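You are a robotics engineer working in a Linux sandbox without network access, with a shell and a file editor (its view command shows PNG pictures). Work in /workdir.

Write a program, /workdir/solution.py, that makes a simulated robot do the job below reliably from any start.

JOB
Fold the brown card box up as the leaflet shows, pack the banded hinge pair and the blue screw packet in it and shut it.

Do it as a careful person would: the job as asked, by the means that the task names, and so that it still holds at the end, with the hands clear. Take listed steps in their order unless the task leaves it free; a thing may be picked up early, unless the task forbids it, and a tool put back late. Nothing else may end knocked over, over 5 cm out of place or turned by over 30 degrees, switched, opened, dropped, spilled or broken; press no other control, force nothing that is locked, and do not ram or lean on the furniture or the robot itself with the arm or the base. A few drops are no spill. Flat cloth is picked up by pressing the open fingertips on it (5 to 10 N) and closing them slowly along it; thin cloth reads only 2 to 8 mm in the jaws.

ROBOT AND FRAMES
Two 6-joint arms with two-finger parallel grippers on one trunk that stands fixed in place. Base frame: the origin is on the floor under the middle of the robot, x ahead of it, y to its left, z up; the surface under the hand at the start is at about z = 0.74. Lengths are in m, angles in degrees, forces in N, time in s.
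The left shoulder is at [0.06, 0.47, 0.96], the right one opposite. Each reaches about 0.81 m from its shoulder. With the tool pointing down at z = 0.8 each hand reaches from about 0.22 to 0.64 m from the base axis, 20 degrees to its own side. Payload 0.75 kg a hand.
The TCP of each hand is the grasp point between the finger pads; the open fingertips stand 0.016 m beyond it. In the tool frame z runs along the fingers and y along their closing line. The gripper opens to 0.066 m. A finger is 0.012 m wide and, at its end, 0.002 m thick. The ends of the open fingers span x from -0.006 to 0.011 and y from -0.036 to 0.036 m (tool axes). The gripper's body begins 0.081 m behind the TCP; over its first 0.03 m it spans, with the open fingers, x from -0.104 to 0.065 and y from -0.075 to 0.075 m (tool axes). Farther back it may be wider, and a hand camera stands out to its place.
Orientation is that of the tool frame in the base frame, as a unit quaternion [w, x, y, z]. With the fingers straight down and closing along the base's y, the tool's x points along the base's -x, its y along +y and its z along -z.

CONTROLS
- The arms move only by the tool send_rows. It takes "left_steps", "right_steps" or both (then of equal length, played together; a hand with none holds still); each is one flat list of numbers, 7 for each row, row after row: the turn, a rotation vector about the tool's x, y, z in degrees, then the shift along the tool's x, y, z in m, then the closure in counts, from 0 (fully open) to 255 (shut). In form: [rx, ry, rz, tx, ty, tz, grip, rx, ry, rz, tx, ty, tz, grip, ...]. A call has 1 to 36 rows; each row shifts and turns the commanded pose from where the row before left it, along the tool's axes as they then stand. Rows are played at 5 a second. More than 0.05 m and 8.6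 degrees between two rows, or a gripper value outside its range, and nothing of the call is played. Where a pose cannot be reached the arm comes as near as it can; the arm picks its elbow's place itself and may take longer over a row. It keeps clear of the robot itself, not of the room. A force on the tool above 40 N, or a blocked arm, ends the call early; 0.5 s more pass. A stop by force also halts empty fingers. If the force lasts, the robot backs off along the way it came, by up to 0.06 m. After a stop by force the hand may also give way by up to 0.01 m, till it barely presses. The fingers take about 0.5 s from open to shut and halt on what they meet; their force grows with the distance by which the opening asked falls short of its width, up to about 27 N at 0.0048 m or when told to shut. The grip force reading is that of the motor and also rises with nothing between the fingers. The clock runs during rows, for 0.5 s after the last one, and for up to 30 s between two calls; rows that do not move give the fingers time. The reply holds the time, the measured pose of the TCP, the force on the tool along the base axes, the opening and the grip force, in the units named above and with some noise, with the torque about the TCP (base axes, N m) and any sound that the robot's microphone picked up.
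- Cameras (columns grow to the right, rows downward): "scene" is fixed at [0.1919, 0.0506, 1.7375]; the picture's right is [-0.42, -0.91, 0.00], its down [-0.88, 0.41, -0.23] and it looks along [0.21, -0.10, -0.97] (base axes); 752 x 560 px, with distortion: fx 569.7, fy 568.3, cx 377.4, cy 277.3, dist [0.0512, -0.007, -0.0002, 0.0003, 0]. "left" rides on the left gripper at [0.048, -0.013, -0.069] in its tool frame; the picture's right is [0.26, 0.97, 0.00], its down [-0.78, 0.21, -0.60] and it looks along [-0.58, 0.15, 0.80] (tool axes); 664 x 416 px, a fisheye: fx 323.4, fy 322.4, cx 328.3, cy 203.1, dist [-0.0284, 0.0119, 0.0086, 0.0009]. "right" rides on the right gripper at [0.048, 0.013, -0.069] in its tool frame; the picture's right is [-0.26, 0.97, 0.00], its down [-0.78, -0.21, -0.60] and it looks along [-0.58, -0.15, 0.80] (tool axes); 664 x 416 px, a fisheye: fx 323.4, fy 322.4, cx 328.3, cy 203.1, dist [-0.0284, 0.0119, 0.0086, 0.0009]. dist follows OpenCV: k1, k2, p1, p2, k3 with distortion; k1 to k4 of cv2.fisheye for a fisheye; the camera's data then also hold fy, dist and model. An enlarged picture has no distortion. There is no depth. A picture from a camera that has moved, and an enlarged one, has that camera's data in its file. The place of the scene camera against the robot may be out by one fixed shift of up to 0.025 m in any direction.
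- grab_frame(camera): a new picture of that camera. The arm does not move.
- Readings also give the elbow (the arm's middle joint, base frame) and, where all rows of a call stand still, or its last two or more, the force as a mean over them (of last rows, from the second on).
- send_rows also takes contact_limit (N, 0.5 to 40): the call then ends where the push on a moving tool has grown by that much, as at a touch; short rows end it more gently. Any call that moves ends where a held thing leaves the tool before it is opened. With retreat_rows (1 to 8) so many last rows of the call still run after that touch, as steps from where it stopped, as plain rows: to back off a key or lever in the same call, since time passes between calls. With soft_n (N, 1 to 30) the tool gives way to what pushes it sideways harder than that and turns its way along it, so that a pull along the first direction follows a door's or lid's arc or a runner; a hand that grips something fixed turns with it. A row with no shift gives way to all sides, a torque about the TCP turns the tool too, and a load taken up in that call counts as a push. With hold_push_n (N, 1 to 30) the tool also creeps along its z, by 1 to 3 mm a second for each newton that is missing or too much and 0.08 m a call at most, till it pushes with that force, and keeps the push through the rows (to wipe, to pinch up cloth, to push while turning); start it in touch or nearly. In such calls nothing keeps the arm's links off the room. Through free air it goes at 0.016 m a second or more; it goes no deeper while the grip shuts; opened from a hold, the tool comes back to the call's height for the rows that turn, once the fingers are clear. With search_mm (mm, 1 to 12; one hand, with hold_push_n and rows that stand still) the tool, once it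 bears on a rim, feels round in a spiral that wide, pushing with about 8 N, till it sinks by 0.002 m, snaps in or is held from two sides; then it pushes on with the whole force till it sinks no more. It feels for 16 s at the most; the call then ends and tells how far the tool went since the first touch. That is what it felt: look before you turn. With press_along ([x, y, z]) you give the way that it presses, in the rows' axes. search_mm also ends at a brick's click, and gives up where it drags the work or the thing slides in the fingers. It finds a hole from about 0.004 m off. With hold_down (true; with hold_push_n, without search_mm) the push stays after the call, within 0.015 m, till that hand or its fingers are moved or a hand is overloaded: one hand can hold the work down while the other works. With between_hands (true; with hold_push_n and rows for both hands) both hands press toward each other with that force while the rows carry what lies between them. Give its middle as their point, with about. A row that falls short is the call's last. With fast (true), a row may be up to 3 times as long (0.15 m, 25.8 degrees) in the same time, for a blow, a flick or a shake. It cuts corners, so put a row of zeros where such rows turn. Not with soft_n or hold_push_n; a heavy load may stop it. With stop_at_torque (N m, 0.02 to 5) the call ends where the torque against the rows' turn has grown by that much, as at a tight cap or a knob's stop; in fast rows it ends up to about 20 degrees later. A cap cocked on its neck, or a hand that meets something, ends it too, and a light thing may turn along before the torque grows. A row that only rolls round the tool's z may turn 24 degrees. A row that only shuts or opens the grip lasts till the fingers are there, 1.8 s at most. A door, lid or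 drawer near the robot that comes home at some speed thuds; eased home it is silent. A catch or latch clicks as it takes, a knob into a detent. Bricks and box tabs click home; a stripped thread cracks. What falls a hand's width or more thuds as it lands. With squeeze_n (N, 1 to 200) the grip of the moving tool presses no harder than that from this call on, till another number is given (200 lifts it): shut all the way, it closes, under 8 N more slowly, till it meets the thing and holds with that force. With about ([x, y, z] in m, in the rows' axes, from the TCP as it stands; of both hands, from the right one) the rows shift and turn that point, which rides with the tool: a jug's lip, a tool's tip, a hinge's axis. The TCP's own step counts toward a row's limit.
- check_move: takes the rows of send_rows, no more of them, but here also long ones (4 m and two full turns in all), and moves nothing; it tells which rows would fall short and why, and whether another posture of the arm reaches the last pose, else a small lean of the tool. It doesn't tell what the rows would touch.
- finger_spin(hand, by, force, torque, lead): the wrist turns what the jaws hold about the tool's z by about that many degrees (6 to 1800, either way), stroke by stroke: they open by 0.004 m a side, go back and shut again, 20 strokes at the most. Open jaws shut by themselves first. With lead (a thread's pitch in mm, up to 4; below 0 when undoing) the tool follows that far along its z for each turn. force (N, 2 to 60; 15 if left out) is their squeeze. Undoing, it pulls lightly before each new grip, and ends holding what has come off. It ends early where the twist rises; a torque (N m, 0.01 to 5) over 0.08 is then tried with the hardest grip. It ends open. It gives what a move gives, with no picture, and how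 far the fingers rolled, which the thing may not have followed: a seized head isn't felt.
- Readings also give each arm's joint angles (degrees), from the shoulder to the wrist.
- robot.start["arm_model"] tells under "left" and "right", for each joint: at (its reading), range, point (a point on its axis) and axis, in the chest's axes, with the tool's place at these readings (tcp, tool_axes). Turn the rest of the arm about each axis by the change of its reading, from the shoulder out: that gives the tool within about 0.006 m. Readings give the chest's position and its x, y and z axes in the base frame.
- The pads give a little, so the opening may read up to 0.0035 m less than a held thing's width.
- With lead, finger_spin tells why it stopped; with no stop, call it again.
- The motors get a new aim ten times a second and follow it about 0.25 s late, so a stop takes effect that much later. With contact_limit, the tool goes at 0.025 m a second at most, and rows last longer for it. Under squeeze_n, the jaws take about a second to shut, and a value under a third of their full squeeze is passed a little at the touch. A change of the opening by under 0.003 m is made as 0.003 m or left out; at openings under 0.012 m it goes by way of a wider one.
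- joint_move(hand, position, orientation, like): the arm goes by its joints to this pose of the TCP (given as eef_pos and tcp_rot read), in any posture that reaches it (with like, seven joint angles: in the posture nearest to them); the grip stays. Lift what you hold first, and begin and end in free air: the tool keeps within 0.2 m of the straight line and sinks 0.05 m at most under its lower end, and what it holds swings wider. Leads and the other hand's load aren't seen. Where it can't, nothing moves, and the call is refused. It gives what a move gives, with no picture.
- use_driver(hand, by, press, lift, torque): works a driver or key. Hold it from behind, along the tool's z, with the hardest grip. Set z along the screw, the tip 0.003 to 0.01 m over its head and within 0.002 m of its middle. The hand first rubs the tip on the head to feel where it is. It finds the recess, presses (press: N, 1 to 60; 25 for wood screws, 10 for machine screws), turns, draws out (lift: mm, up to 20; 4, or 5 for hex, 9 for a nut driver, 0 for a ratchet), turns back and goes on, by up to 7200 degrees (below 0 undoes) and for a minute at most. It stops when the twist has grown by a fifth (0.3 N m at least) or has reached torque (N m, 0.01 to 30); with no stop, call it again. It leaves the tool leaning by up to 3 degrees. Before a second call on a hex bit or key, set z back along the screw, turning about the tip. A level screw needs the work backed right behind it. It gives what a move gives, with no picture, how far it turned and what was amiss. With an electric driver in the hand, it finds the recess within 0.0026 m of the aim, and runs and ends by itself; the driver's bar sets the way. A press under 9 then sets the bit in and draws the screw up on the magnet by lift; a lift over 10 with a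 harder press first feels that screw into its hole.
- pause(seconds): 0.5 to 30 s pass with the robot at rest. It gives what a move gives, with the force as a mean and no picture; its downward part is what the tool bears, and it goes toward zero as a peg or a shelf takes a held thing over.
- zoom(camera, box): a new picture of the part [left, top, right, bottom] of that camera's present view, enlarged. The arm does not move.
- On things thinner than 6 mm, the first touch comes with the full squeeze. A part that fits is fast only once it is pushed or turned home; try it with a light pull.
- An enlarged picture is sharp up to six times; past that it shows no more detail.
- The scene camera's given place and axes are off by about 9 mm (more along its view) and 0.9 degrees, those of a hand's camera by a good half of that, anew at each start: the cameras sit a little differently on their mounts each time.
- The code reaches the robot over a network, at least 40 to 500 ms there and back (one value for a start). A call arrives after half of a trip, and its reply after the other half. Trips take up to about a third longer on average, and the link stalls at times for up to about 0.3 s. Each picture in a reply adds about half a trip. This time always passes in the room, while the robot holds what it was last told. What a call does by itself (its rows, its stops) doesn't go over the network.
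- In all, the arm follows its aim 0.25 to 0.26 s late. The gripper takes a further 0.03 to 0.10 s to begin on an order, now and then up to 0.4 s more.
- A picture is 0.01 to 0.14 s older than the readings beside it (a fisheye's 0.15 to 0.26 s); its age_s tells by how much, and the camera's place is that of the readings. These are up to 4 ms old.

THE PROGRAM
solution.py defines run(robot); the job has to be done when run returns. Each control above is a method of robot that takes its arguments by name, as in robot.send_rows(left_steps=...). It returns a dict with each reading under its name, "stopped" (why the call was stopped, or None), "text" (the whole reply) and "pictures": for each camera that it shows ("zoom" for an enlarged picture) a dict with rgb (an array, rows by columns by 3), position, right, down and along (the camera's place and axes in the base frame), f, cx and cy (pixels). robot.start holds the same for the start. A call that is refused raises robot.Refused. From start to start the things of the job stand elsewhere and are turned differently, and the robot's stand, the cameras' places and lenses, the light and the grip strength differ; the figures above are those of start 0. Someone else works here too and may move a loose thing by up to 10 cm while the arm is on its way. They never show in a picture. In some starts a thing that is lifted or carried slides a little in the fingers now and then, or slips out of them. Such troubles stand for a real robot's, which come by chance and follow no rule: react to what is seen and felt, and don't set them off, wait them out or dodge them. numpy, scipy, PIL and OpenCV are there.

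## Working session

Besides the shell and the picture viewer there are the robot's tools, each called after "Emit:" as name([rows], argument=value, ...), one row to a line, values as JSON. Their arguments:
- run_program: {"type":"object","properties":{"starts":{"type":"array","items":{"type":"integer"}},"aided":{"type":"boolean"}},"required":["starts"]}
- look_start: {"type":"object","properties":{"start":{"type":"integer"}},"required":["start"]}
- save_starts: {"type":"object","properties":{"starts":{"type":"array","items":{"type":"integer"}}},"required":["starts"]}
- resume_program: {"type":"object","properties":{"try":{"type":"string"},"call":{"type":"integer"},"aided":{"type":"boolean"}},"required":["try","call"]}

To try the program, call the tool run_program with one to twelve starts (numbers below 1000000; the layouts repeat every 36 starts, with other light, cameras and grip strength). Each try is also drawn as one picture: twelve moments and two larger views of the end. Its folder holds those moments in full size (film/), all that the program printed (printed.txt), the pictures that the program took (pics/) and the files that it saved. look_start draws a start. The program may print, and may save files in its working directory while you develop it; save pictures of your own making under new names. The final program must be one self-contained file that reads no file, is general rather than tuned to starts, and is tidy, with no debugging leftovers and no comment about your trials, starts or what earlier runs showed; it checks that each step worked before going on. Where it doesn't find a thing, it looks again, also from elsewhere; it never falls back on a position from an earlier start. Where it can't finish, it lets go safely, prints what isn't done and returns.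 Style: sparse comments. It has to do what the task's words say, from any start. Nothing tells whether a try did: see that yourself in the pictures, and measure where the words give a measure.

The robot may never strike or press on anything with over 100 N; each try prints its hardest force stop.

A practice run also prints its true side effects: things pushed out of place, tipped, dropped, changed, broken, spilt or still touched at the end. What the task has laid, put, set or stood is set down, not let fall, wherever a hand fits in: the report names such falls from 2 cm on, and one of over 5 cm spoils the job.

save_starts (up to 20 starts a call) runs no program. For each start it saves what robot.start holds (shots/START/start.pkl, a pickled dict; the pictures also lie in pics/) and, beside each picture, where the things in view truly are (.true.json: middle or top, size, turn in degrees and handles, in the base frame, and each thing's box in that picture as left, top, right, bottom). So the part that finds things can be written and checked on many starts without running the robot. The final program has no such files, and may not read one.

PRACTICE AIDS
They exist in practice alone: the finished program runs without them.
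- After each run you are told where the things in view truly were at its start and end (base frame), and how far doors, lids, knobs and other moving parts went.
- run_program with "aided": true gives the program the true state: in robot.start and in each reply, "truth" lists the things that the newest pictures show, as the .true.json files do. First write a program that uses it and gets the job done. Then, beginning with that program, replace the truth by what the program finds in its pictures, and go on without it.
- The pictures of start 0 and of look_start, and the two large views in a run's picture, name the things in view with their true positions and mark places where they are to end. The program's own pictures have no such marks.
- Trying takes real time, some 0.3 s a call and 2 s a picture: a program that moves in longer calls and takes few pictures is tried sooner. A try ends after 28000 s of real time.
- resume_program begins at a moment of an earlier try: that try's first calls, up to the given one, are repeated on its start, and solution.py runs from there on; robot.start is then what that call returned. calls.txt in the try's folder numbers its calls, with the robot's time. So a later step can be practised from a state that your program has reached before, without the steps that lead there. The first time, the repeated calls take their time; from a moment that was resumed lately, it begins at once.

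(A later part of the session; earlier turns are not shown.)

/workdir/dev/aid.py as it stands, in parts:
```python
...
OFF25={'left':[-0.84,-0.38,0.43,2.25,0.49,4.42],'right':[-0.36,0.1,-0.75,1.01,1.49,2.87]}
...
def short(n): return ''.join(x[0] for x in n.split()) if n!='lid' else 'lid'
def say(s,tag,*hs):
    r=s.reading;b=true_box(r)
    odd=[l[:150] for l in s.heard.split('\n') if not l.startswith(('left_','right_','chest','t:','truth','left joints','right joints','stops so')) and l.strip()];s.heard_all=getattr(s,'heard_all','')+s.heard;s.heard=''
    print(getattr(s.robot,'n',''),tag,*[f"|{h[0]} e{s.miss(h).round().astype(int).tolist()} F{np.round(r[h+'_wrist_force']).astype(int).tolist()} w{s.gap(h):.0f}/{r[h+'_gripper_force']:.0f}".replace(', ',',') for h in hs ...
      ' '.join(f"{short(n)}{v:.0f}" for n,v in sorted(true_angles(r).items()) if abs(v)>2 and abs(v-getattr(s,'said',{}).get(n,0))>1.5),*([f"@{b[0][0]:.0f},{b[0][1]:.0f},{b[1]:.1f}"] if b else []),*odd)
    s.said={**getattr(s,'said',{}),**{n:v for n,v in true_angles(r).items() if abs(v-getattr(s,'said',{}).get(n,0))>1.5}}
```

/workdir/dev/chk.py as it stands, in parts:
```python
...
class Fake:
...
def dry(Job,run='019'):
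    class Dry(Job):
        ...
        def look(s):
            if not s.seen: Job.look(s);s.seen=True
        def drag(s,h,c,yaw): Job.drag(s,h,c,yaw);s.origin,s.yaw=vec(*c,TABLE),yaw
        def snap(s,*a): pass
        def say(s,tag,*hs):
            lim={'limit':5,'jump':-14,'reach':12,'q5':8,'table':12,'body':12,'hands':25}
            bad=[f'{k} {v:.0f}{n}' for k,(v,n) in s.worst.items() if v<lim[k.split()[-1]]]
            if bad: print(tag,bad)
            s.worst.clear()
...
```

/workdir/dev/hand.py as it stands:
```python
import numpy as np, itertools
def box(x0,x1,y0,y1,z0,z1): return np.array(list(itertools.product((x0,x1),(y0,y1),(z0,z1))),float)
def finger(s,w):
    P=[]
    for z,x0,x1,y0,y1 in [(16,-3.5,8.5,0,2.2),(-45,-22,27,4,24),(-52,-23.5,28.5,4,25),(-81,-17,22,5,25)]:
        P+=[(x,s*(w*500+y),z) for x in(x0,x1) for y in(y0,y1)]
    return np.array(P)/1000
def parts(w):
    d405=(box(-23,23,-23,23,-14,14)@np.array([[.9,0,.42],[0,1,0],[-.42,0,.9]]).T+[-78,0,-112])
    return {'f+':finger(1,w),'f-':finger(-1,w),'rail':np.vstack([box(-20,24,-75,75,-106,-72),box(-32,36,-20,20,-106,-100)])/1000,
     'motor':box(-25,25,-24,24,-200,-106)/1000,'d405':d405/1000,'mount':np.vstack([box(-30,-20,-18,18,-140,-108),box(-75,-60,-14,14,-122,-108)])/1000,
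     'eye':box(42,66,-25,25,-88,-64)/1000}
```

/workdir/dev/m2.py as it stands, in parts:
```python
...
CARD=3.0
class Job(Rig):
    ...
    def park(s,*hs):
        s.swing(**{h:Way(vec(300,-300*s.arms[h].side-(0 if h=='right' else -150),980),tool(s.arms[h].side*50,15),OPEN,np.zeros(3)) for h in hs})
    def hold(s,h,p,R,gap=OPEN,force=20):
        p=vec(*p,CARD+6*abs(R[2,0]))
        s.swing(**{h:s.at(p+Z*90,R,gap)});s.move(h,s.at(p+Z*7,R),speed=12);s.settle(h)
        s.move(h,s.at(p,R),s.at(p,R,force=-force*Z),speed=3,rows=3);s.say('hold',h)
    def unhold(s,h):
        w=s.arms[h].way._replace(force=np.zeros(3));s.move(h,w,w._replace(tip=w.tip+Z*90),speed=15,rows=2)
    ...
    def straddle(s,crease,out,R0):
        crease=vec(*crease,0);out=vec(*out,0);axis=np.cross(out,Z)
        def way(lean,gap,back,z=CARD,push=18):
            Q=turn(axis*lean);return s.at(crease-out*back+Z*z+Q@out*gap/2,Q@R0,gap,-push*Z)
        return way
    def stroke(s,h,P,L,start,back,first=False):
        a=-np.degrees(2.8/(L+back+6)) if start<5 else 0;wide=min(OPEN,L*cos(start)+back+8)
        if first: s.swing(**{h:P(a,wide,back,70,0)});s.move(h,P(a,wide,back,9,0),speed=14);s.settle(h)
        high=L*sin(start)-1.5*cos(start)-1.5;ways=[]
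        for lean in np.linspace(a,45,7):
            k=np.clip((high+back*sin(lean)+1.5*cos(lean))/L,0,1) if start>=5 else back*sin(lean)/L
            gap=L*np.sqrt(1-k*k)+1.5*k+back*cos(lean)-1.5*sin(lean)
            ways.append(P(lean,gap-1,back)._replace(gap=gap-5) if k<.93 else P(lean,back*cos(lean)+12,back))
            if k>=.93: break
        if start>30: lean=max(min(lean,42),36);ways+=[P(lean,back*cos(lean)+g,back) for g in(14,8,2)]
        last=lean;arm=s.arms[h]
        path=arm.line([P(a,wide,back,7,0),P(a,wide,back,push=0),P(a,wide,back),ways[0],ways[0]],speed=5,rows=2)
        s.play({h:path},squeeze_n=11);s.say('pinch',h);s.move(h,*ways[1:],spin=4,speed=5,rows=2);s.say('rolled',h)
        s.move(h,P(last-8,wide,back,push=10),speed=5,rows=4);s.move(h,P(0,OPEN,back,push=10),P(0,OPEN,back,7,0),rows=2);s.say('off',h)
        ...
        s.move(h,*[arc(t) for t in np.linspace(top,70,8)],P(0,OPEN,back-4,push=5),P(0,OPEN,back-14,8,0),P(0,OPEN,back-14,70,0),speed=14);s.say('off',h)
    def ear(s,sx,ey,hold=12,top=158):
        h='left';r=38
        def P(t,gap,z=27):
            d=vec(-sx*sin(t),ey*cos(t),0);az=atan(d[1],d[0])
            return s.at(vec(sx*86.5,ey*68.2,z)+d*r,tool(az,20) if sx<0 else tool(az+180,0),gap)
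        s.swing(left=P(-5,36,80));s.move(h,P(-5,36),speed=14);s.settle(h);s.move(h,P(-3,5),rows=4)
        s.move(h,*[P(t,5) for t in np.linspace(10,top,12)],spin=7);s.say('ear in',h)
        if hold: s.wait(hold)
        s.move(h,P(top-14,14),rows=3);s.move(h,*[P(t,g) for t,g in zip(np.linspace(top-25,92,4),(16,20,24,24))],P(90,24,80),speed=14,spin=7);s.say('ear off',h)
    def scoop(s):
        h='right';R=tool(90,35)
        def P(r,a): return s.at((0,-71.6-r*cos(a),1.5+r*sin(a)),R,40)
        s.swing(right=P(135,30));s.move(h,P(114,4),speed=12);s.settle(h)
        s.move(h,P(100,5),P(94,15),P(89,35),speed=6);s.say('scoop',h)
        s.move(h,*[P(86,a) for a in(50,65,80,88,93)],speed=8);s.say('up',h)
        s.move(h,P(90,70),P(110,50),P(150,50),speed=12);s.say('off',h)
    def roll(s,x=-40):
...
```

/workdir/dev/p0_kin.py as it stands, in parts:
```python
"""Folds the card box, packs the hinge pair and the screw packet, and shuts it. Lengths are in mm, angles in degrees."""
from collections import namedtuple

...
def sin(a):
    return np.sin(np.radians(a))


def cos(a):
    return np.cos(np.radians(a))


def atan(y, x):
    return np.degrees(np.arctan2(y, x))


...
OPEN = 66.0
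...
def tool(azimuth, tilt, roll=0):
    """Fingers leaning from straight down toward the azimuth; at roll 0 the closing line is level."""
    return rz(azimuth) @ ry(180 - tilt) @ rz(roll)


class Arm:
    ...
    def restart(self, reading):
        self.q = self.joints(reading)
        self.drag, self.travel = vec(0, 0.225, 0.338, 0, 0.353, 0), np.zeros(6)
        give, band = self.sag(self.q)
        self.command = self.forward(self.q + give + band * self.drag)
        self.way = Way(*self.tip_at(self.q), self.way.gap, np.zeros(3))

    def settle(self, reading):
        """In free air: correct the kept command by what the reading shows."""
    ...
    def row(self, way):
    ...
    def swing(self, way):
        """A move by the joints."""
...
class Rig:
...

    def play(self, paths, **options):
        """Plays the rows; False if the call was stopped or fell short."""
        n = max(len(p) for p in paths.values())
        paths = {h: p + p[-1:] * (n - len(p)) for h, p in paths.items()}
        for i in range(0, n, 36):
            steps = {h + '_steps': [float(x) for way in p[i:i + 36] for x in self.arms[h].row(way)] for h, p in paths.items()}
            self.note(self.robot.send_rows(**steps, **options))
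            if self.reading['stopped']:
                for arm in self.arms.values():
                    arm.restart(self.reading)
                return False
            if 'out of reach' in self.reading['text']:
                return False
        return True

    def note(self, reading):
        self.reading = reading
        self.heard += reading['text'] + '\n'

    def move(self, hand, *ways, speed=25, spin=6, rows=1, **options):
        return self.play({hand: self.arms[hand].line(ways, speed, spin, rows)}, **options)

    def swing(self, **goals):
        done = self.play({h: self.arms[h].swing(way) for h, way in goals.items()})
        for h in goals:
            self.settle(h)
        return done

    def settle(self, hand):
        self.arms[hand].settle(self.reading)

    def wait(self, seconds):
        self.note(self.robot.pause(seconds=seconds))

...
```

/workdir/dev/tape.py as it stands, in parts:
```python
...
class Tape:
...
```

```bash
cd /workdir; python3 - <<'E'
s=open('dev/p0_kin.py').read()
i=s.index("    def play(self");j=s.index("    def note(")
s=s[:i]+'''    def play(self, paths, carrying=False, **options):
        """Plays the rows; False if the call was stopped or fell short. Card that springs out of a pinch is no reason to stop."""
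        n = max(len(p) for p in paths.values()) + 1
        for h, p in paths.items():
            p = p + p[-1:] * (n - len(p))
            paths[h] = [b._replace(gap=a.gap) for a, b in zip([self.arms[h].way] + p, p)]
        i = 0
        while i < n:
            steps = {h + '_steps': [float(x) for way in p[i:i + 36] for x in self.arms[h].row(way)] for h, p in paths.items()}
            self.note(self.robot.send_rows(**steps, **options))
            why = self.reading['stopped']
            if not why:
                if 'out of reach' in self.reading['text']:
                    return False
                i += 36
                continue
            pressing = {h: [arm.way] * n for h, arm in self.arms.items() if arm.way.force.any()}
            for arm in self.arms.values():
                arm.restart(self.reading)
            if carrying or 'left the tool' not in why:
                return False
            paths = {**pressing, **paths}
            i = min(i + int(re.search(r'row (\\d+)', why)[1]), n - 1)
        return True

'''+s[j:]
s=s.replace("from collections import namedtuple","import re\nfrom collections import namedtuple")
open('dev/p0_kin.py','w').write(s)
s=open('dev/m2.py').read()
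i=s.index("    def stroke(");j=s.index("    def ear(")
s=s[:i]+'''    def lift_edge(s,h,crease,out,R0,L):
        P=s.straddle(crease,out,R0);d=6;g=min(L+16,OPEN)
        def B(u,gap,z=0,push=6,lean=-7): return P(lean,gap,gap*cos(lean)-u,z-gap*sin(lean),push)
        s.swing(**{h:B(L+7,g,70,0)});s.move(h,B(L+7,g,6,0),speed=14);s.settle(h)
        s.move(h,B(L+7,g,0,0),B(L+7,g),B(L-4,L+d),speed=3,rows=2,squeeze_n=12);s.say('edge',h)
        b=d+4
        ways=[P(-3,L+d,b)._replace(gap=L+d-3),P(0,L+d-1,b)._replace(gap=L+d-6),P(4,L+d-2,b)._replace(gap=L+d-9)]
        s.move(h,*ways,rows=2);s.say('pinch',h)
        s.move(h,P(45,L+d-5,b)._replace(gap=L+d-13),spin=4);s.say('rolled',h)
        s.let_go(h,P,45,b)
    def let_go(s,h,P,lean,back):
        g=s.arms[h].way.gap
        s.move(h,P(lean,g+3,back,push=9),rows=2);s.move(h,P(lean-5,OPEN,back,push=9),rows=int((OPEN-g)/4))
        s.move(h,P(lean-5,OPEN,back,push=0),P(lean-8,OPEN,back,8,0),P(0,OPEN,back,8,0),rows=2);s.say('off',h)
    def stroke(s,h,P,L,start,back):
        high=L*sin(start)-1.5*cos(start)-1.5;ways=[]
        for lean in np.linspace(0,42,7):
            k=np.clip((high+back*sin(lean)+1.5*cos(lean))/L,0,1)
            gap=L*np.sqrt(1-k*k)+1.5*k+back*cos(lean)-1.5*sin(lean)
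            if k>=.93: break
            ways.append(P(lean,gap-1,back)._replace(gap=gap-5))
        if start>30: lean=38;ways+=[P(lean,back*cos(lean)+g,back) for g in(14,8,2)]
        s.move(h,P(0,OPEN,back,7,0),P(0,OPEN,back,push=0),P(0,OPEN,back),speed=5,rows=2)
        s.move(h,ways[0],*ways,spin=4,speed=3,rows=2,squeeze_n=12);s.say('rolled',h)
        s.let_go(h,P,lean,back)
    def press(s,h,P,back,top,hold,r=28):
        def arc(t,push=18):
            u,z=r*cos(t)+1.5*sin(t)+back,r*sin(t)-1.5*cos(t)-1.5;return P(atan(z,u),min(np.hypot(u,z),OPEN),back,push=push)
        s.move(h,P(0,OPEN,back,7,0),P(0,OPEN,back,push=0),P(0,OPEN,back),speed=6,rows=2)
        s.move(h,*[arc(t) for t in np.linspace(65,top,10)],spin=4,rows=2,squeeze_n=20);s.say('pressed',h)
        if hold: s.wait(hold);s.say('held',h)
        s.move(h,*[arc(t,11) for t in np.linspace(top,65,12)],P(10,OPEN,back,push=0),P(10,OPEN,back-4,8,0),P(0,OPEN,back-14,12,0),P(0,OPEN,back-14,70,0),speed=14);s.say('off',h)
'''+s[j:]
open('dev/m2.py','w').write(s)
s=open('dev/aid.py').read()
s=s.replace("odd=[l[:150]","odd=[l.replace('the held thing left the tool; the commanded pose is now the measured one','SLIP').replace('stopped in row','row')[:110]")
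open('dev/aid.py','w').write(s)
E
cat > solution.py <<'E'
import sys;sys.path.insert(0,'/workdir/dev')
from m2 import *
def run(robot):
    b=Job(Tape(robot),OFF25);h='left'
    b.park('left','right');b.robot.grab_frame(camera='scene')
    b.hold('left',(0,40),tool(-90,0),force=10);b.drag('left',(405,180),0);b.unhold('left');b.look()
    for sx in(-1,1):
        a=((sx*86.5,10),(sx,0),tool(-90,0));b.lift_edge(h,*a,50);b.look()
        for t,d in((21,13),(37,20)): b.stroke(h,b.straddle(*a),50,t,d);b.look()
        b.press(h,b.straddle(*a),40,146,15);b.look()
    for sx in(1,-1):
        b.hold('right',(-sx*62,-110),tool(90,45),20);b.look()
        for ey in(-1,1): b.ear(sx,ey);b.look()
        b.unhold('right')
    b.park('right')
    a=((0,-128.3),(0,-1),tool(0,0));b.lift_edge(h,*a,46.7);b.look();b.stroke(h,b.straddle(*a),46.7,21,13);b.look()
    b.unhold(h);b.hold(h,(0,12),tool(-90,46),0);b.look();b.scoop();b.drag(h,(385,50),0);b.roll();b.park('right');b.unhold(h);b.park('left');b.snap();b.say('front')
E
python3 dev/chk.py
```

```text
off ['l jump -17']
off ['l jump -17']
off ['l jump -16']
ear in ['hands 24eye/rail']
hold ['r limit 4']
ear in ['l jump -19']
ear off ['l jump -20']
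edge ['r limit 4', 'l limit 5']
roll 90 ['hands 22d405/rail']
shut ['hands 15d405/rail']
open ['hands 15d405/rail']
off ['hands 15d405/rail']
```

Emit:
run_program(starts=[25], aided=true)

```text
start 25: the program crashed; ended at 416 s after 123 calls; force stops 1, the hardest at 49 N; side effects: pk box is still touched; pk box inner is still touched; picture: runs/023_start25/film.png
truly, at the start (base frame, m): brown card box middle [0.354, 0.162, 0.741], turned 1.0 degrees; banded hinge pair middle [0.326, -0.119, 0.749], turned -51.0 degrees; brown card box inside top [0.354, 0.164, 0.743], turned 1.0 degrees; blue screw packet middle [0.49, -0.056, 0.751], turned 145.0 degrees; steel rod middle [0.337, -0.268, 0.809], turned -90.0 degrees; brown card box back wall middle [0.352, 0.259, 0.741], turned to -0.0 degrees (shut 90.0, open 0.0); brown card box inner wall middle [0.358, 0.009, 0.741], turned to -0.0 degrees (shut 90.0, open 0.0); brown card box right back ear middle [0.463, 0.261, 0.741], turned to 0.0 degrees (shut 90.0, open 0.0); brown card box right side middle [0.466, 0.164, 0.741], turned to -0.0 degrees (shut 90.0, open 0.0); brown card box wall top middle [0.357, 0.037, 0.741], turned to -0.0 degrees (shut 90.0, open 0.0); lugged wing middle [0.405, -0.304, 0.805], turned 90.0 degrees; brown card box front wall middle [0.356, 0.065, 0.741], turned to -0.0 degrees (shut 90.0, open 0.0); brown card box lid middle [0.35, 0.35, 0.741], turned to -0.0 degrees (shut 90.0, open 0.0); brass finial middle [0.274, -0.268, 0.769], turned -90.0 degrees; brown card box right lid wing middle [0.451, 0.355, 0.741], turned to 0.0 degrees (shut 90.0, open 0.0); brown card box left front ear middle [0.245, 0.062, 0.741], turned to -0.0 degrees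 (shut 90.0, open 0.0)
truly, at the end (base frame, m): brown card box middle [0.37, 0.14, 0.741], turned -3.0 degrees; banded hinge pair middle [0.326, -0.119, 0.749], turned -51.0 degrees; brown card box inside top [0.37, 0.142, 0.743], turned -3.0 degrees; blue screw packet middle [0.49, -0.056, 0.751], turned 145.0 degrees; brown card box front wall middle [0.366, 0.072, 0.766], turned to 97.2 degrees (shut 90.0, open 0.0); brown card box inner wall middle [0.367, 0.098, 0.811], turned to 39.8 degrees (shut 90.0, open 0.0); brown card box wall top middle [0.366, 0.076, 0.795], turned to 9.2 degrees (shut 90.0, open 0.0); brown card box left front ear middle [0.297, 0.088, 0.774], turned to 113.8 degrees (shut 90.0, open 0.0); brown card box right front ear middle [0.472, 0.038, 0.755], turned to 0.2 degrees (shut 90.0, open 0.0); brown card box right side middle [0.477, 0.135, 0.755], turned to 33.1 degrees (shut 90.0, open 0.0); brown card box left side middle [0.274, 0.145, 0.765], turned to 69.5 degrees (shut 90.0, open 0.0); brown card box left back ear middle [0.304, 0.214, 0.775], turned to 85.6 degrees (shut 90.0, open 0.0); brown card box back wall middle [0.374, 0.237, 0.742], turned to 0.1 degrees (shut 90.0, open 0.0); brown card box right back ear middle [0.482, 0.231, 0.755], turned to 0.1 degrees (shut 90.0, open 0.0); brown card box lid middle [0.379, 0.329, 0.742], turned to -0.1 degrees (shut 90.0, open 0.0); brown card box right lid wing middle [0.48, 0.326, 0.742], turned to 0.1 degrees (shut 90.0, open 0.0)
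truly, parts that move: brown card box back wall turns from 90 (shut) to 0 (open) degrees: -0 at the start, -0.8 to 0.2 on the way, 0.1 at the end; brown card box inner wall turns from 90 (shut) to 0 (open) degrees: -0 at the start, -0 to 53.7 on the way, 39.8 at the end; brown card box right back ear turns from 90 (shut) to 0 (open) degrees: 0 at the start, 0 to 0.2 on the way, 0.1 at the end; brown card box right side turns from 90 (shut) to 0 (open) degrees: -0 at the start, -0 to 66.2 on the way, 33.1 at the end; brown card box wall top turns from 90 (shut) to 0 (open) degrees: -0 at the start, -0.8 to 13 on the way, 9.2 at the end; brown card box front wall turns from 90 (shut) to 0 (open) degrees: -0 at the start, -0.9 to 97.2 on the way, 97.2 at the end; brown card box lid turns from 90 (shut) to 0 (open) degrees: -0 at the start, -0.2 to 0.1 on the way, -0.1 at the end; brown card box right lid wing turns from 90 (shut) to 0 (open) degrees: 0 at the start, 0 to 0.1 on the way, 0.1 at the end
2] w66/0 iw25 @364,194,-0.1
108 hold |l e[-3,-1,0] F[3,-1,20] w0/0  @364,194,0.0
111 scoop |r e[2,-3,-3] F[0,-2,-3] w40/0 fw12 iw44 wt8 @364,194,0.0
112 up |r e[3,-2,0] F[-3,-6,1] w40/0 fw70 @364,194,0.0
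113 off |r e[0,-1,-1] F[3,3,-1] w40/0 fw32 iw26 @364,194,0.0
114 slid |l e[2,9,0] F[-1,9,24] w0/1  @364,139,0.4
117 up |r e[3,-2,0] F[-1,-6,2] w30/0 fw75 iw35 wt5 @364,138,0.0
118 roll 45 |r e[4,4,19] F[-9,-19,19] w48/3 fw92 iw47 lfe97 wt9 @364,138,0.2
119 roll 67 |r e[0,0,0] F[-1,-2,2] w47/1 fw95 iw43 lfe110 wt6 @366,139,-0.7 row 5 (right hand): the force on the tool passed its limit at 49 N (the readings are from after the stop); the
120 roll 80 |r e[9,16,46] F[-2,-7,23] w22/3 fw97 iw40 lfe115 ls70 wt7 @369,140,-2.4
121 roll 90 |r e[9,18,46] F[-2,-6,25] w16/2 fw94 iw44 lfe103 @369,140,-2.5 right hand out of reach, approached as far as the arm can: row 3 (row 3: the arm would meet the other arm; sho
122 shut |r e[9,18,46] F[1,-1,27] w0/18 fw87 iw52 lfe95 wt13 @369,140,-2.5
123 open |r e[10,9,42] F[1,-3,17] w36/0 fw97 iw40 lfe114 wt9 @370,140,-2.9
Traceback (most recent call last):
  File "solution.py", line 17, in run
    b.unhold(h);b.hold(h,(0,12),tool(-90,46),0);b.look();b.scoop();b.drag(h,(385,50),0);b.roll();b.park('right');b.unhold(h);b.park('left');b.snap();b.say('front')
                                                                                        ~~~~~~^^
  File "/workdir/dev/m2.py", line 97, in roll
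    s.move(h,P(-50,24,0,36),rows=5);s.say('open',h);s.move(h,P(-50,90,0,36),speed=12);s.say('off',h)
                                                    ~~~~~~^^^^^^^^^^^^^^^^^^^^^^^^^^^
  File "/workdir/dev/p0_kin.py", line 242, in move
    return self.play({hand: self.arms[hand].line(ways, speed, spin, rows)}, **options)
           ~~~~~~~~~^^^^^^^^^^^^^^^^^^^^^^^^^^^^^^^^^^^^^^^^^^^^^^^^^^^^^^^^^^^^^^^^^^
  File "/workdir/dev/p0_kin.py", line 220, in play
    steps = {h + '_steps': [float(x) for way in p[i:i + 36] for x in self.arms[h].row(way)] for h, p in paths.items()}
                                                                     ~~~~~~~~~~~~~~~~^^^^^
  File "/workdir/dev/p0_kin.py", line 166, in row
    raise Failed(f'the {self.name} hand cannot reach its work')
p0_kin.Failed: the right hand cannot reach its work
```

```bash
cd /workdir; head -30 runs/023_start25/printed.txt | cut -c1-170
```

```text
5 hold |l e[0,1,1] F[0,0,20] w66/0  @354,161,1.3
6 slid |l e[-7,-5,1] F[-7,-1,14] w65/0  @397,172,0.7
10 edge |l e[-8,0,1] F[-14,2,17] w58/5  @399,176,0.9
11 pinch |l e[-8,0,1] F[-6,0,19] w51/10 ls8 @400,175,0.6
12 rolled |l e[-7,0,0] F[-11,5,22] w46/10 ls49 @403,175,0.7
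15 off |l e[-1,1,-3] F[2,-4,-3] w66/0 ls20 @413,176,0.7
17 rolled |l e[-2,2,1] F[-6,3,20] w49/5 ls74 @413,176,0.7
20 off |l e[0,2,-2] F[3,-4,-3] w66/0 ls37 @416,176,0.9
22 rolled |l e[-3,2,1] F[-4,3,24] w17/0 ls127 @414,176,0.7
25 off |l e[0,2,-3] F[3,-3,-2] w66/0 ls67 @419,175,0.8
28 pressed |l e[-3,0,1] F[-3,1,20] w24/0 lbe-8 lfe-8 ls138 @421,174,0.9 row 25 (left hand): SLIP
29 held |l e[-3,0,2] F[-3,-1,19] w24/0  @422,174,0.9
30 off |l e[0,1,-1] F[-1,0,-3] w66/0 ls80 @426,174,1.2
33 edge |l e[5,0,1] F[5,-3,4] w56/1  @426,174,1.1
34 pinch |l e[2,1,0] F[3,-1,17] w48/4 rs7 @423,174,1.3
35 rolled |l e[0,1,1] F[-3,3,20] w47/10 rs48 @421,174,2.0
38 off |l e[4,-2,4] F[-7,4,1] w66/0 rs18 @421,174,1.6
40 rolled |l e[1,1,0] F[5,-2,13] w46/4 rs58 @416,175,2.4
43 off |l e[3,-3,4] F[-7,4,2] w66/0 rs27 @416,175,2.2
45 rolled |l e[11,3,10] F[8,0,21] w42/9 rs65 @401,178,2.9
48 off |l e[4,-3,2] F[-6,4,1] w66/0 rs34 @402,177,2.7
50 pressed |l e[12,4,12] F[7,0,27] w38/18 rs66 @370,180,2.6
51 held |l e[11,4,12] F[5,1,28] w38/18  @369,180,2.7
52 off |l e[3,-1,2] F[0,0,-3] w66/0 rs33 @367,177,1.9
55 hold |r e[-1,-3,0] F[4,10,16] w20/1  @366,175,2.2
60 ear in |l e[-2,1,-1] F[-4,4,1] w6/0  @365,174,2.0
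63 ear off |l e[-1,0,-2] F[-1,0,-3] w22/0  @365,174,2.4
67 ear in |l e[1,-1,-1] F[-4,3,1] w7/0  @365,173,2.4
70 ear off |l e[-1,-1,-2] F[0,0,-3] w24/0  @365,173,2.5
74 hold |r e[0,0,0] F[8,8,17] w20/1  @364,173,2.5
```

```bash
cd /workdir; sed -n 31,41p runs/023_start25/printed.txt | cut -c1-150; python3 - <<'E'
s=open('dev/m2.py').read()
i=s.index("    def lift_edge(");j=s.index("    def ear(")
s=s[:i]+'''    def lift_edge(s,h,P,L):
        d=8;g=L+d+5
        s.swing(**{h:P(-6,g,d,70,0)});s.move(h,P(-6,g,d,12,0),speed=14);s.settle(h)
        s.move(h,P(-6,g,d,6,0),P(-6,g,d,6),speed=3,rows=2)
        ways=[P(a,max(g-c,L+d-1),d,max(CARD,-g*sin(a)))._replace(gap=g-c) for a,c in((-4,3),(-3,6),(-2,9),(-1,12),(0,14),(2,14),(5,14))]
        s.move(h,*ways,rows=2,squeeze_n=12);s.say('pinch',h);w=s.gap(h)
        s.move(h,P(45,w-3,d)._replace(gap=w-10),spin=4);s.say('rolled',h)
        s.let_go(h,P,45,d)
    def let_go(s,h,P,lean,back):
        g=s.gap(h)
        s.move(h,P(lean,g,back,push=9),rows=2);s.move(h,P(lean-5,OPEN,back,push=9),rows=int((OPEN-g)/4)+1)
        s.move(h,P(lean-5,OPEN,back,push=0),P(lean-8,OPEN,back-2,9,0),P(0,OPEN,back-2,11,0),rows=2);s.settle(h);s.say('off',h)
    def close_in(s,h,P,L,start,back):
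        """Sets the outer pad against the panel's edge and the inner finger down behind the crease."""
        gap=min(L*cos(start)+1.5*sin(start)+back,OPEN);over=min(OPEN-gap,4)
        s.move(h,P(0,OPEN,OPEN-L*cos(start)-7,9,0),P(0,gap,back+4,7,0),speed=4,rows=2)
        s.move(h,P(0,gap,back+4,push=0),P(0,gap,back+4),rows=2)
        return lambda lean,gap,back,*a,**k: P(lean,gap,back+4,*a,**k)
    def stroke(s,h,P,L,start):
        back=min(OPEN-L*cos(start)-3,26);P=s.close_in(h,P,L,start,back)
        high=L*sin(start)-1.5*cos(start)-1.5;ways=[]
        for lean in np.linspace(0,42,7):
            k=np.clip((high+back*sin(lean)+1.5*cos(lean))/L,0,1)
            gap=L*np.sqrt(1-k*k)+1.5*k+back*cos(lean)-1.5*sin(lean)
            if k>=.93: break
            ways.append(P(lean,gap-1,back)._replace(gap=gap-5))
        if k>.85: lean=max(min(lean,40),32);ways+=[P(lean,back*cos(lean)+g,back) for g in(14,8,2)]
        s.move(h,ways[0],*ways,spin=4,speed=3,rows=2,squeeze_n=9);s.say('rolled',h)
        s.let_go(h,P,lean,back)
    def press(s,h,P,L,start,back,top,hold,r=28):
        P=s.close_in(h,P,L,start,back)
        def arc(t,push=18):
            u,z=r*cos(t)+1.5*sin(t)+back,r*sin(t)-1.5*cos(t)-1.5;return P(atan(z,u),min(np.hypot(u,z),OPEN),back,push=push)
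        s.move(h,*[arc(t) for t in np.linspace(start+8,top,10)],spin=4,rows=2,squeeze_n=20);s.say('pressed',h)
        if hold: s.wait(hold)
        s.move(h,*[arc(t,11) for t in np.linspace(top,65,12)],P(10,OPEN,back,push=0),P(10,OPEN,back-4,8,0),P(0,OPEN,back-14,12,0),P(0,OPEN,back-14,70,0),speed=14);s.say('off',h)
    def raise_panel(s,h,name,crease,out,R0,L,back,top,hold):
        P=s.straddle(crease,out,R0);s.lift_edge(h,P,L);s.look()
        for k in range(4):
            if s.angle[name]>(58 if top else 30): break
            s.stroke(h,P,L,s.angle[name]);s.look()
        if top: s.press(h,P,L,s.angle[name],back,top,hold);s.look()
'''+s[j:]
s=s.replace("s.move(h,*[P(86,a) for a in(50,65,80,88,93)],speed=8)","s.move(h,*[P(r,a) for r,a in((86,50),(84,65),(82,80),(80,95),(79,108))],speed=8)")
s=s.replace("s.move(h,P(90,70),P(110,50),P(150,50),speed=12)","s.move(h,P(86,80),P(95,60),P(115,48),P(150,50),speed=12)")
open('dev/m2.py','w').write(s)
E
cat > solution.py <<'E'
import sys;sys.path.insert(0,'/workdir/dev')
from m2 import *
def run(robot):
    b=Job(Tape(robot),OFF25);h='left'
    b.park('left','right');b.robot.grab_frame(camera='scene')
    b.hold('left',(0,40),tool(-90,0),force=10);b.drag('left',(405,184),0);b.unhold('left');b.look()
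    for sx,n in((1,'right side'),(-1,'left side')): b.raise_panel(h,n,(sx*86.5,10),(sx,0),tool(-90,0),50,40,148,15) if sx>0 else (b.hold(h,(0,10),tool(-90,0),force=10),b.drag(h,(402,182),0),b.unhold(h),b.look(),b.raise_panel(h,n,(sx*86.5,10),(sx,0),tool(-90,0),50,40,148,15))
    b.hold(h,(0,10),tool(-90,0),force=10);b.drag(h,(398,180),0);b.unhold(h);b.look();b.park(h)
    for sx in(1,-1):
        b.hold('right',(-sx*62,-110),tool(90,45),20);b.look()
        for ey in(-1,1): b.ear(sx,ey);b.look()
        b.unhold('right')
    b.park('right')
    b.raise_panel(h,'inner wall',(0,-128.3),(0,-1),tool(0,0),46.7,0,0,0)
    b.unhold(h);b.hold(h,(0,12),tool(-90,46),0);b.look();b.scoop();b.park('right');b.unhold(h)
    b.hold(h,(0,10),tool(-90,0),force=10);b.drag(h,(385,50),0);b.unhold(h);b.look()
    b.hold(h,(0,12),tool(-90,46),0);b.look();b.roll();b.park('right');b.unhold(h);b.park('left');b.snap();b.say('front')
E
python3 - <<'E'
s=open('/workdir/dev/chk.py').read()
s=s.replace("        def snap(s,*a): pass","""        def snap(s,*a): pass
        def raise_panel(s,h,name,crease,out,R0,L,back,top,hold):
            P=s.straddle(crease,out,R0);s.lift_edge(h,P,L)
            for t in (21,38)[:2 if top else 1]: s.stroke(h,P,L,t)
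            if top: s.press(h,P,L,66,back,top,hold)""")
open('/workdir/dev/chk.py','w').write(s)
E
python3 dev/chk.py
```

```text
78 ear in |l e[0,-3,1] F[0,1,0] w6/26 lfe146 @363,172,2.7
81 ear off |l e[-1,-1,-1] F[0,0,-3] w24/0 lfe87 ls75 @363,172,2.6
85 ear in |l e[4,2,-1] F[-1,4,0] w7/13 lbe145 ls79 wt2 @365,173,1.6
88 ear off |l e[1,0,-1] F[0,1,-3] w25/0 lbe86 ls73 @365,173,1.4
93 edge |l e[-1,-4,1] F[3,-6,7] w53/1  @364,176,1.3
94 pinch |l e[-3,0,1] F[1,-4,22] w48/10 iw7 @364,183,0.7
95 rolled |l e[-4,0,1] F[-1,-1,18] w45/10 iw42 wt6 @364,184,0.6
98 off |l e[1,0,1] F[-4,7,0] w66/0 iw18 @365,184,1.0
100 rolled |l e[-3,1,0] F[2,-6,16] w46/5 iw54 wt9 @364,194,0.1
103 off |l e[1,0,1] F[-4,6,2] w66/0 iw25 @364,194,-0.1
108 hold |l e[-3,-1,0] F[3,-1,20] w0/0  @364,194,0.0
rolled ['l jump -14']
off ['l jump -18']
off ['l jump -18']
off ['l jump -16']
ear in ['hands 24eye/rail']
ear in ['l jump -20']
ear off ['l jump -20']
roll 90 ['hands 22d405/rail']
shut ['hands 15d405/rail']
open ['hands 15d405/rail']
off ['hands 15d405/rail']
```

```bash
cd /workdir; ls; ls dev; cat solution.py; cat dev/p0_kin.py
```

```text
dev
pics
runs
shots
solution.py
src
start0
__pycache__
aid.py
base.py
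boxm.py
chk.py
hand.py
lay.py
m1.py
m2.py
p0_kin.py
plot.py
resume.txt
show.py
t1.py
t10.py
t2.py
t3.py
t4.py
t5.py
t6.py
t7.py
t8.py
t9.py
tape.py
txt.py
import sys;sys.path.insert(0,'/workdir/dev')
from m2 import *
def run(robot):
    b=Job(Tape(robot),OFF25);h='left'
    b.park('left','right');b.robot.grab_frame(camera='scene')
    b.hold('left',(0,40),tool(-90,0),force=10);b.drag('left',(405,184),0);b.unhold('left');b.look()
    for sx,n in((1,'right side'),(-1,'left side')): b.raise_panel(h,n,(sx*86.5,10),(sx,0),tool(-90,0),50,40,148,15) if sx>0 else (b.hold(h,(0,10),tool(-90,0),force=10),b.drag(h,(402,182),0),b.unhold(h),b.look(),b.raise_panel(h,n,(sx*86.5,10),(sx,0),tool(-90,0),50,40,148,15))
    b.hold(h,(0,10),tool(-90,0),force=10);b.drag(h,(398,180),0);b.unhold(h);b.look();b.park(h)
    for sx in(1,-1):
        b.hold('right',(-sx*62,-110),tool(90,45),20);b.look()
        for ey in(-1,1): b.ear(sx,ey);b.look()
        b.unhold('right')
    b.park('right')
    b.raise_panel(h,'inner wall',(0,-128.3),(0,-1),tool(0,0),46.7,0,0,0)
    b.unhold(h);b.hold(h,(0,12),tool(-90,46),0);b.look();b.scoop();b.park('right');b.unhold(h)
    b.hold(h,(0,10),tool(-90,0),force=10);b.drag(h,(385,50),0);b.unhold(h);b.look()
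    b.hold(h,(0,12),tool(-90,46),0);b.look();b.roll();b.park('right');b.unhold(h);b.park('left');b.snap();b.say('front')
"""Folds the card box, packs the hinge pair and the screw packet, and shuts it. Lengths are in mm, angles in degrees."""
import re
from collections import namedtuple

import cv2
import numpy as np
from scipy import ndimage, optimize
from scipy.spatial.transform import Rotation

X, Y, Z = np.eye(3)
TABLE = 740.0
HANDS = ('left', 'right')


class Failed(Exception):
    """A step of the job cannot be done."""


def sin(a):
    return np.sin(np.radians(a))


def cos(a):
    return np.cos(np.radians(a))


def atan(y, x):
    return np.degrees(np.arctan2(y, x))


def wrap(a, period=360):
    return (a + period / 2) % period - period / 2


def vec(*v):
    return np.array(v, float)


def norm(v):
    return float(np.linalg.norm(v))


def turn(v):
    return cv2.Rodrigues(np.radians(np.asarray(v, float)))[0]


def turn_vector(R):
    return np.degrees(Rotation.from_matrix(R).as_rotvec())


def rx(a):
    return turn(X * a)


def ry(a):
    return turn(Y * a)


def rz(a):
    return turn(Z * a)


# ---------------------------------------------------------------- arms

UPPER_ARM, ELBOW_SKEW, FOREARM, HAND_LENGTH = 305.9, 11.23, 300.0, 199.7
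FLANGE = ry(90)
TIP = vec(2.5, 0, 16)
OPEN = 66.0
STIFFNESS = 1000 * vec(4.5, 7, 3.8, 1.3, 2.5, 0.25)
LOWEST, HIGHEST = vec(-170, -100, 5, -170, -100, -170), vec(170, 68, 174, 170, 122, 170)

Way = namedtuple('Way', 'tip R gap force')


def tool(azimuth, tilt, roll=0):
    """Fingers leaning from straight down toward the azimuth; at roll 0 the closing line is level."""
    return rz(azimuth) @ ry(180 - tilt) @ rz(roll)


class Arm:
    """Kinematics of one arm, and the command that brings its soft joints to a wanted pose."""

    def __init__(self, name, reading):
        self.name = name
        self.side = -1 if name == 'left' else 1
        self.shoulder = vec(60, -470 * self.side, 960)
        self.offset = np.zeros(6)
        self.shift = np.zeros(3)
        self.way = Way(None, None, OPEN, np.zeros(3))
        self.restart(reading)

    def chain(self, q):
        s = self.side
        A = rz(s * q[0])
        elbow = self.shoulder + A @ ry(q[1] + ELBOW_SKEW)[:, 2] * UPPER_ARM
        B = A @ ry(q[1] + q[2] - 90)
        wrist = elbow + B[:, 0] * FOREARM
        C = B @ rx(s * q[3])
        D = C @ ry(q[4])
        R = D @ rx(s * q[5]) @ FLANGE
        axes = np.array([s * Z, A[:, 1], A[:, 1], s * B[:, 0], C[:, 1], s * D[:, 0]])
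        return wrist + R[:, 2] * HAND_LENGTH, R, axes, np.array([self.shoulder] * 2 + [elbow] + [wrist] * 3)

    def forward(self, q):
        return self.chain(q)[:2]

    def inverse(self, p, R, like):
        s = self.side
        w = p - R[:, 2] * HAND_LENGTH - self.shoulder
        d = norm(w)
        if d >= UPPER_ARM + FOREARM:
            return None
        azimuth = atan(w[1], w[0])
        a = np.degrees(np.arccos((UPPER_ARM ** 2 + d * d - FOREARM ** 2) / (2 * UPPER_ARM * d)))
        b = np.degrees(np.arccos((UPPER_ARM ** 2 + FOREARM ** 2 - d * d) / (2 * UPPER_ARM * FOREARM)))
        q2, q3 = atan(np.hypot(w[0], w[1]), w[2]) - a - ELBOW_SKEW, 180 - b + ELBOW_SKEW
        M = (rz(azimuth) @ ry(q2 + q3 - 90)).T @ R @ FLANGE.T
        q4, q5, q6 = atan(M[1, 0], -M[2, 0]), np.degrees(np.arccos(np.clip(M[0, 0], -1, 1))), atan(M[0, 1], M[0, 2])
        both = [vec(s * azimuth, q2, q3, s * q4, q5, s * q6),
                vec(s * azimuth, q2, q3, s * wrap(q4 + 180), -q5, s * wrap(q6 + 180))]
        return both[0] if like is None else min(both, key=lambda q: np.abs(q - like).sum())

    def joints(self, reading):
        w, x, y, z = reading[self.name + '_tcp_rot']
        rough = np.delete(np.array(reading[self.name + '_joint angles'], float), 2)
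        q = self.inverse(1000 * np.array(reading[self.name + '_eef_pos']), Rotation.from_quat([x, y, z, w]).as_matrix(), rough)
        return rough if q is None else q

    def tip_at(self, q):
        p, R = self.forward(q + self.offset)
        return p + R @ TIP + self.shift, R

    def joints_for(self, tip, R, like=None):
        q = self.inverse(tip - R @ TIP - self.shift, R, like)
        return None if q is None else q - self.offset

    def sag(self, q):
        """The joints' give under gravity, and the half width of their friction band."""
        p, _, _, points = self.chain(q)
        out = rz(self.side * q[0])[:, 0] / 1000
        a, b, c = np.diff(np.array([points[0], points[2], points[3], p]) @ out)
        load = a + 0.893 * b + 0.281 * c
        return -vec(0, 3.07 * load, 1.116 * (b + 0.253 * c), 0, 1.07 * c, 0), vec(0.13, 0.33 + 1.81 * load, 0.43, 0.135, 0.176, 0.14)

    def restart(self, reading):
        self.q = self.joints(reading)
        self.drag, self.travel = vec(0, 0.225, 0.338, 0, 0.353, 0), np.zeros(6)
        give, band = self.sag(self.q)
        self.command = self.forward(self.q + give + band * self.drag)
        self.way = Way(*self.tip_at(self.q), self.way.gap, np.zeros(3))

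    def settle(self, reading):
        """In free air: correct the kept command by what the reading shows."""
        q = self.joints(reading)
        aim = self.inverse(*self.command, q)
        if aim is not None:
            give, band = self.sag(q)
            self.drag = np.where(np.abs(self.travel) > 1, self.drag, np.clip((aim - q - give) / band, -1, 1))
            self.command = self.forward(q + give + band * self.drag)
        self.q = q
        self.way = Way(*self.tip_at(q), self.way.gap, np.zeros(3))

    def row(self, way):
        q = self.joints_for(way.tip, way.R, self.q)
        if q is None:
            raise Failed(f'the {self.name} hand cannot reach its work')
        p, R, axes, points = self.chain(q)
        push = np.cross(axes, p + R @ TIP - points) @ way.force / STIFFNESS
        step = q - self.q
        self.drag = np.clip(self.drag + (step + np.clip(0.2 * push, -0.15, 0.15)) / 0.08, -1, 1)
        self.travel = step + np.where(step * self.travel < 0, 0, self.travel)
        self.q, self.way = q, way
        give, band = self.sag(q)
        (p0, R0), (p1, R1) = self.command, self.forward(q + give + band * self.drag + push)
        r, t = turn_vector(R0.T @ R1), R0.T @ (p1 - p0)
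        over = max(norm(r) / 8.4, norm(t) / 49, 1)
        self.command = p0 + R0 @ t / over, R0 @ turn(r / over)
        return [*(r / over), *(t / over / 1000), np.clip(255 * (1 - way.gap / OPEN), 0, 255)]

    def line(self, ways, speed=25, spin=6, rows=1):
        """Ways cut into rows; a gap of 0 shuts the fingers at once."""
        path, a = [], self.way
        for b in ways:
            b = b._replace(gap=a.gap) if b.gap is None else b
            r = turn_vector(a.R.T @ b.R)
            ramp = a.gap > 0 and b.gap > 0
            n = max(rows, int(np.ceil(max(norm(b.tip - a.tip) / speed, norm(r) / spin))))
            for t in np.arange(1, n + 1) / n:
                path.append(Way(a.tip + (b.tip - a.tip) * t, a.R @ turn(r * t),
                                a.gap + (b.gap - a.gap) * t if ramp else b.gap, a.force + (b.force - a.force) * t))
            a = b
        return path

    def swing(self, way):
        """A move by the joints."""
        q = self.joints_for(way.tip, way.R)
        if q is None:
            raise Failed(f'the {self.name} hand cannot reach its work')
        n = 2 + int(max(norm(way.tip - self.way.tip) / 30, np.abs(q - self.q).max() / 5, norm(turn_vector(way.R @ self.way.R.T)) / 5))
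        gap = self.way.gap if way.gap is None else way.gap
        return [Way(*self.tip_at(self.q + (q - self.q) * t), gap, np.zeros(3)) for t in np.arange(1, n + 1) / n]


class Rig:
    """Both arms, played together."""

    def __init__(self, robot):
        self.robot, self.reading = robot, robot.start
        self.arms = {h: Arm(h, robot.start) for h in HANDS}
        self.heard = ''

    def play(self, paths, carrying=False, **options):
        """Plays the rows; False if the call was stopped or fell short. Card that springs out of a pinch is no reason to stop."""
        n = max(len(p) for p in paths.values()) + 1
        for h, p in paths.items():
            p = p + p[-1:] * (n - len(p))
            paths[h] = [b._replace(gap=a.gap) for a, b in zip([self.arms[h].way] + p, p)]
        i = 0
        while i < n:
            steps = {h + '_steps': [float(x) for way in p[i:i + 36] for x in self.arms[h].row(way)] for h, p in paths.items()}
            self.note(self.robot.send_rows(**steps, **options))
            why = self.reading['stopped']
            if not why:
                if 'out of reach' in self.reading['text']:
                    return False
                i += 36
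                continue
            pressing = {h: [arm.way] * n for h, arm in self.arms.items() if arm.way.force.any()}
            for arm in self.arms.values():
                arm.restart(self.reading)
            if carrying or 'left the tool' not in why:
                return False
            paths = {**pressing, **paths}
            i = min(i + int(re.search(r'row (\d+)', why)[1]), n - 1)
        return True

    def note(self, reading):
        self.reading = reading
        self.heard += reading['text'] + '\n'

    def move(self, hand, *ways, speed=25, spin=6, rows=1, **options):
        return self.play({hand: self.arms[hand].line(ways, speed, spin, rows)}, **options)

    def swing(self, **goals):
        done = self.play({h: self.arms[h].swing(way) for h, way in goals.items()})
        for h in goals:
            self.settle(h)
        return done

    def settle(self, hand):
        self.arms[hand].settle(self.reading)

    def wait(self, seconds):
        self.note(self.robot.pause(seconds=seconds))

    def gap(self, hand):
        return 1000 * self.reading[hand + '_grip_width']

    def tip(self, hand):
        return self.arms[hand].tip_at(self.arms[hand].joints(self.reading))

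    def miss(self, hand):
        return self.tip(hand)[0] - self.arms[hand].way.tip
```

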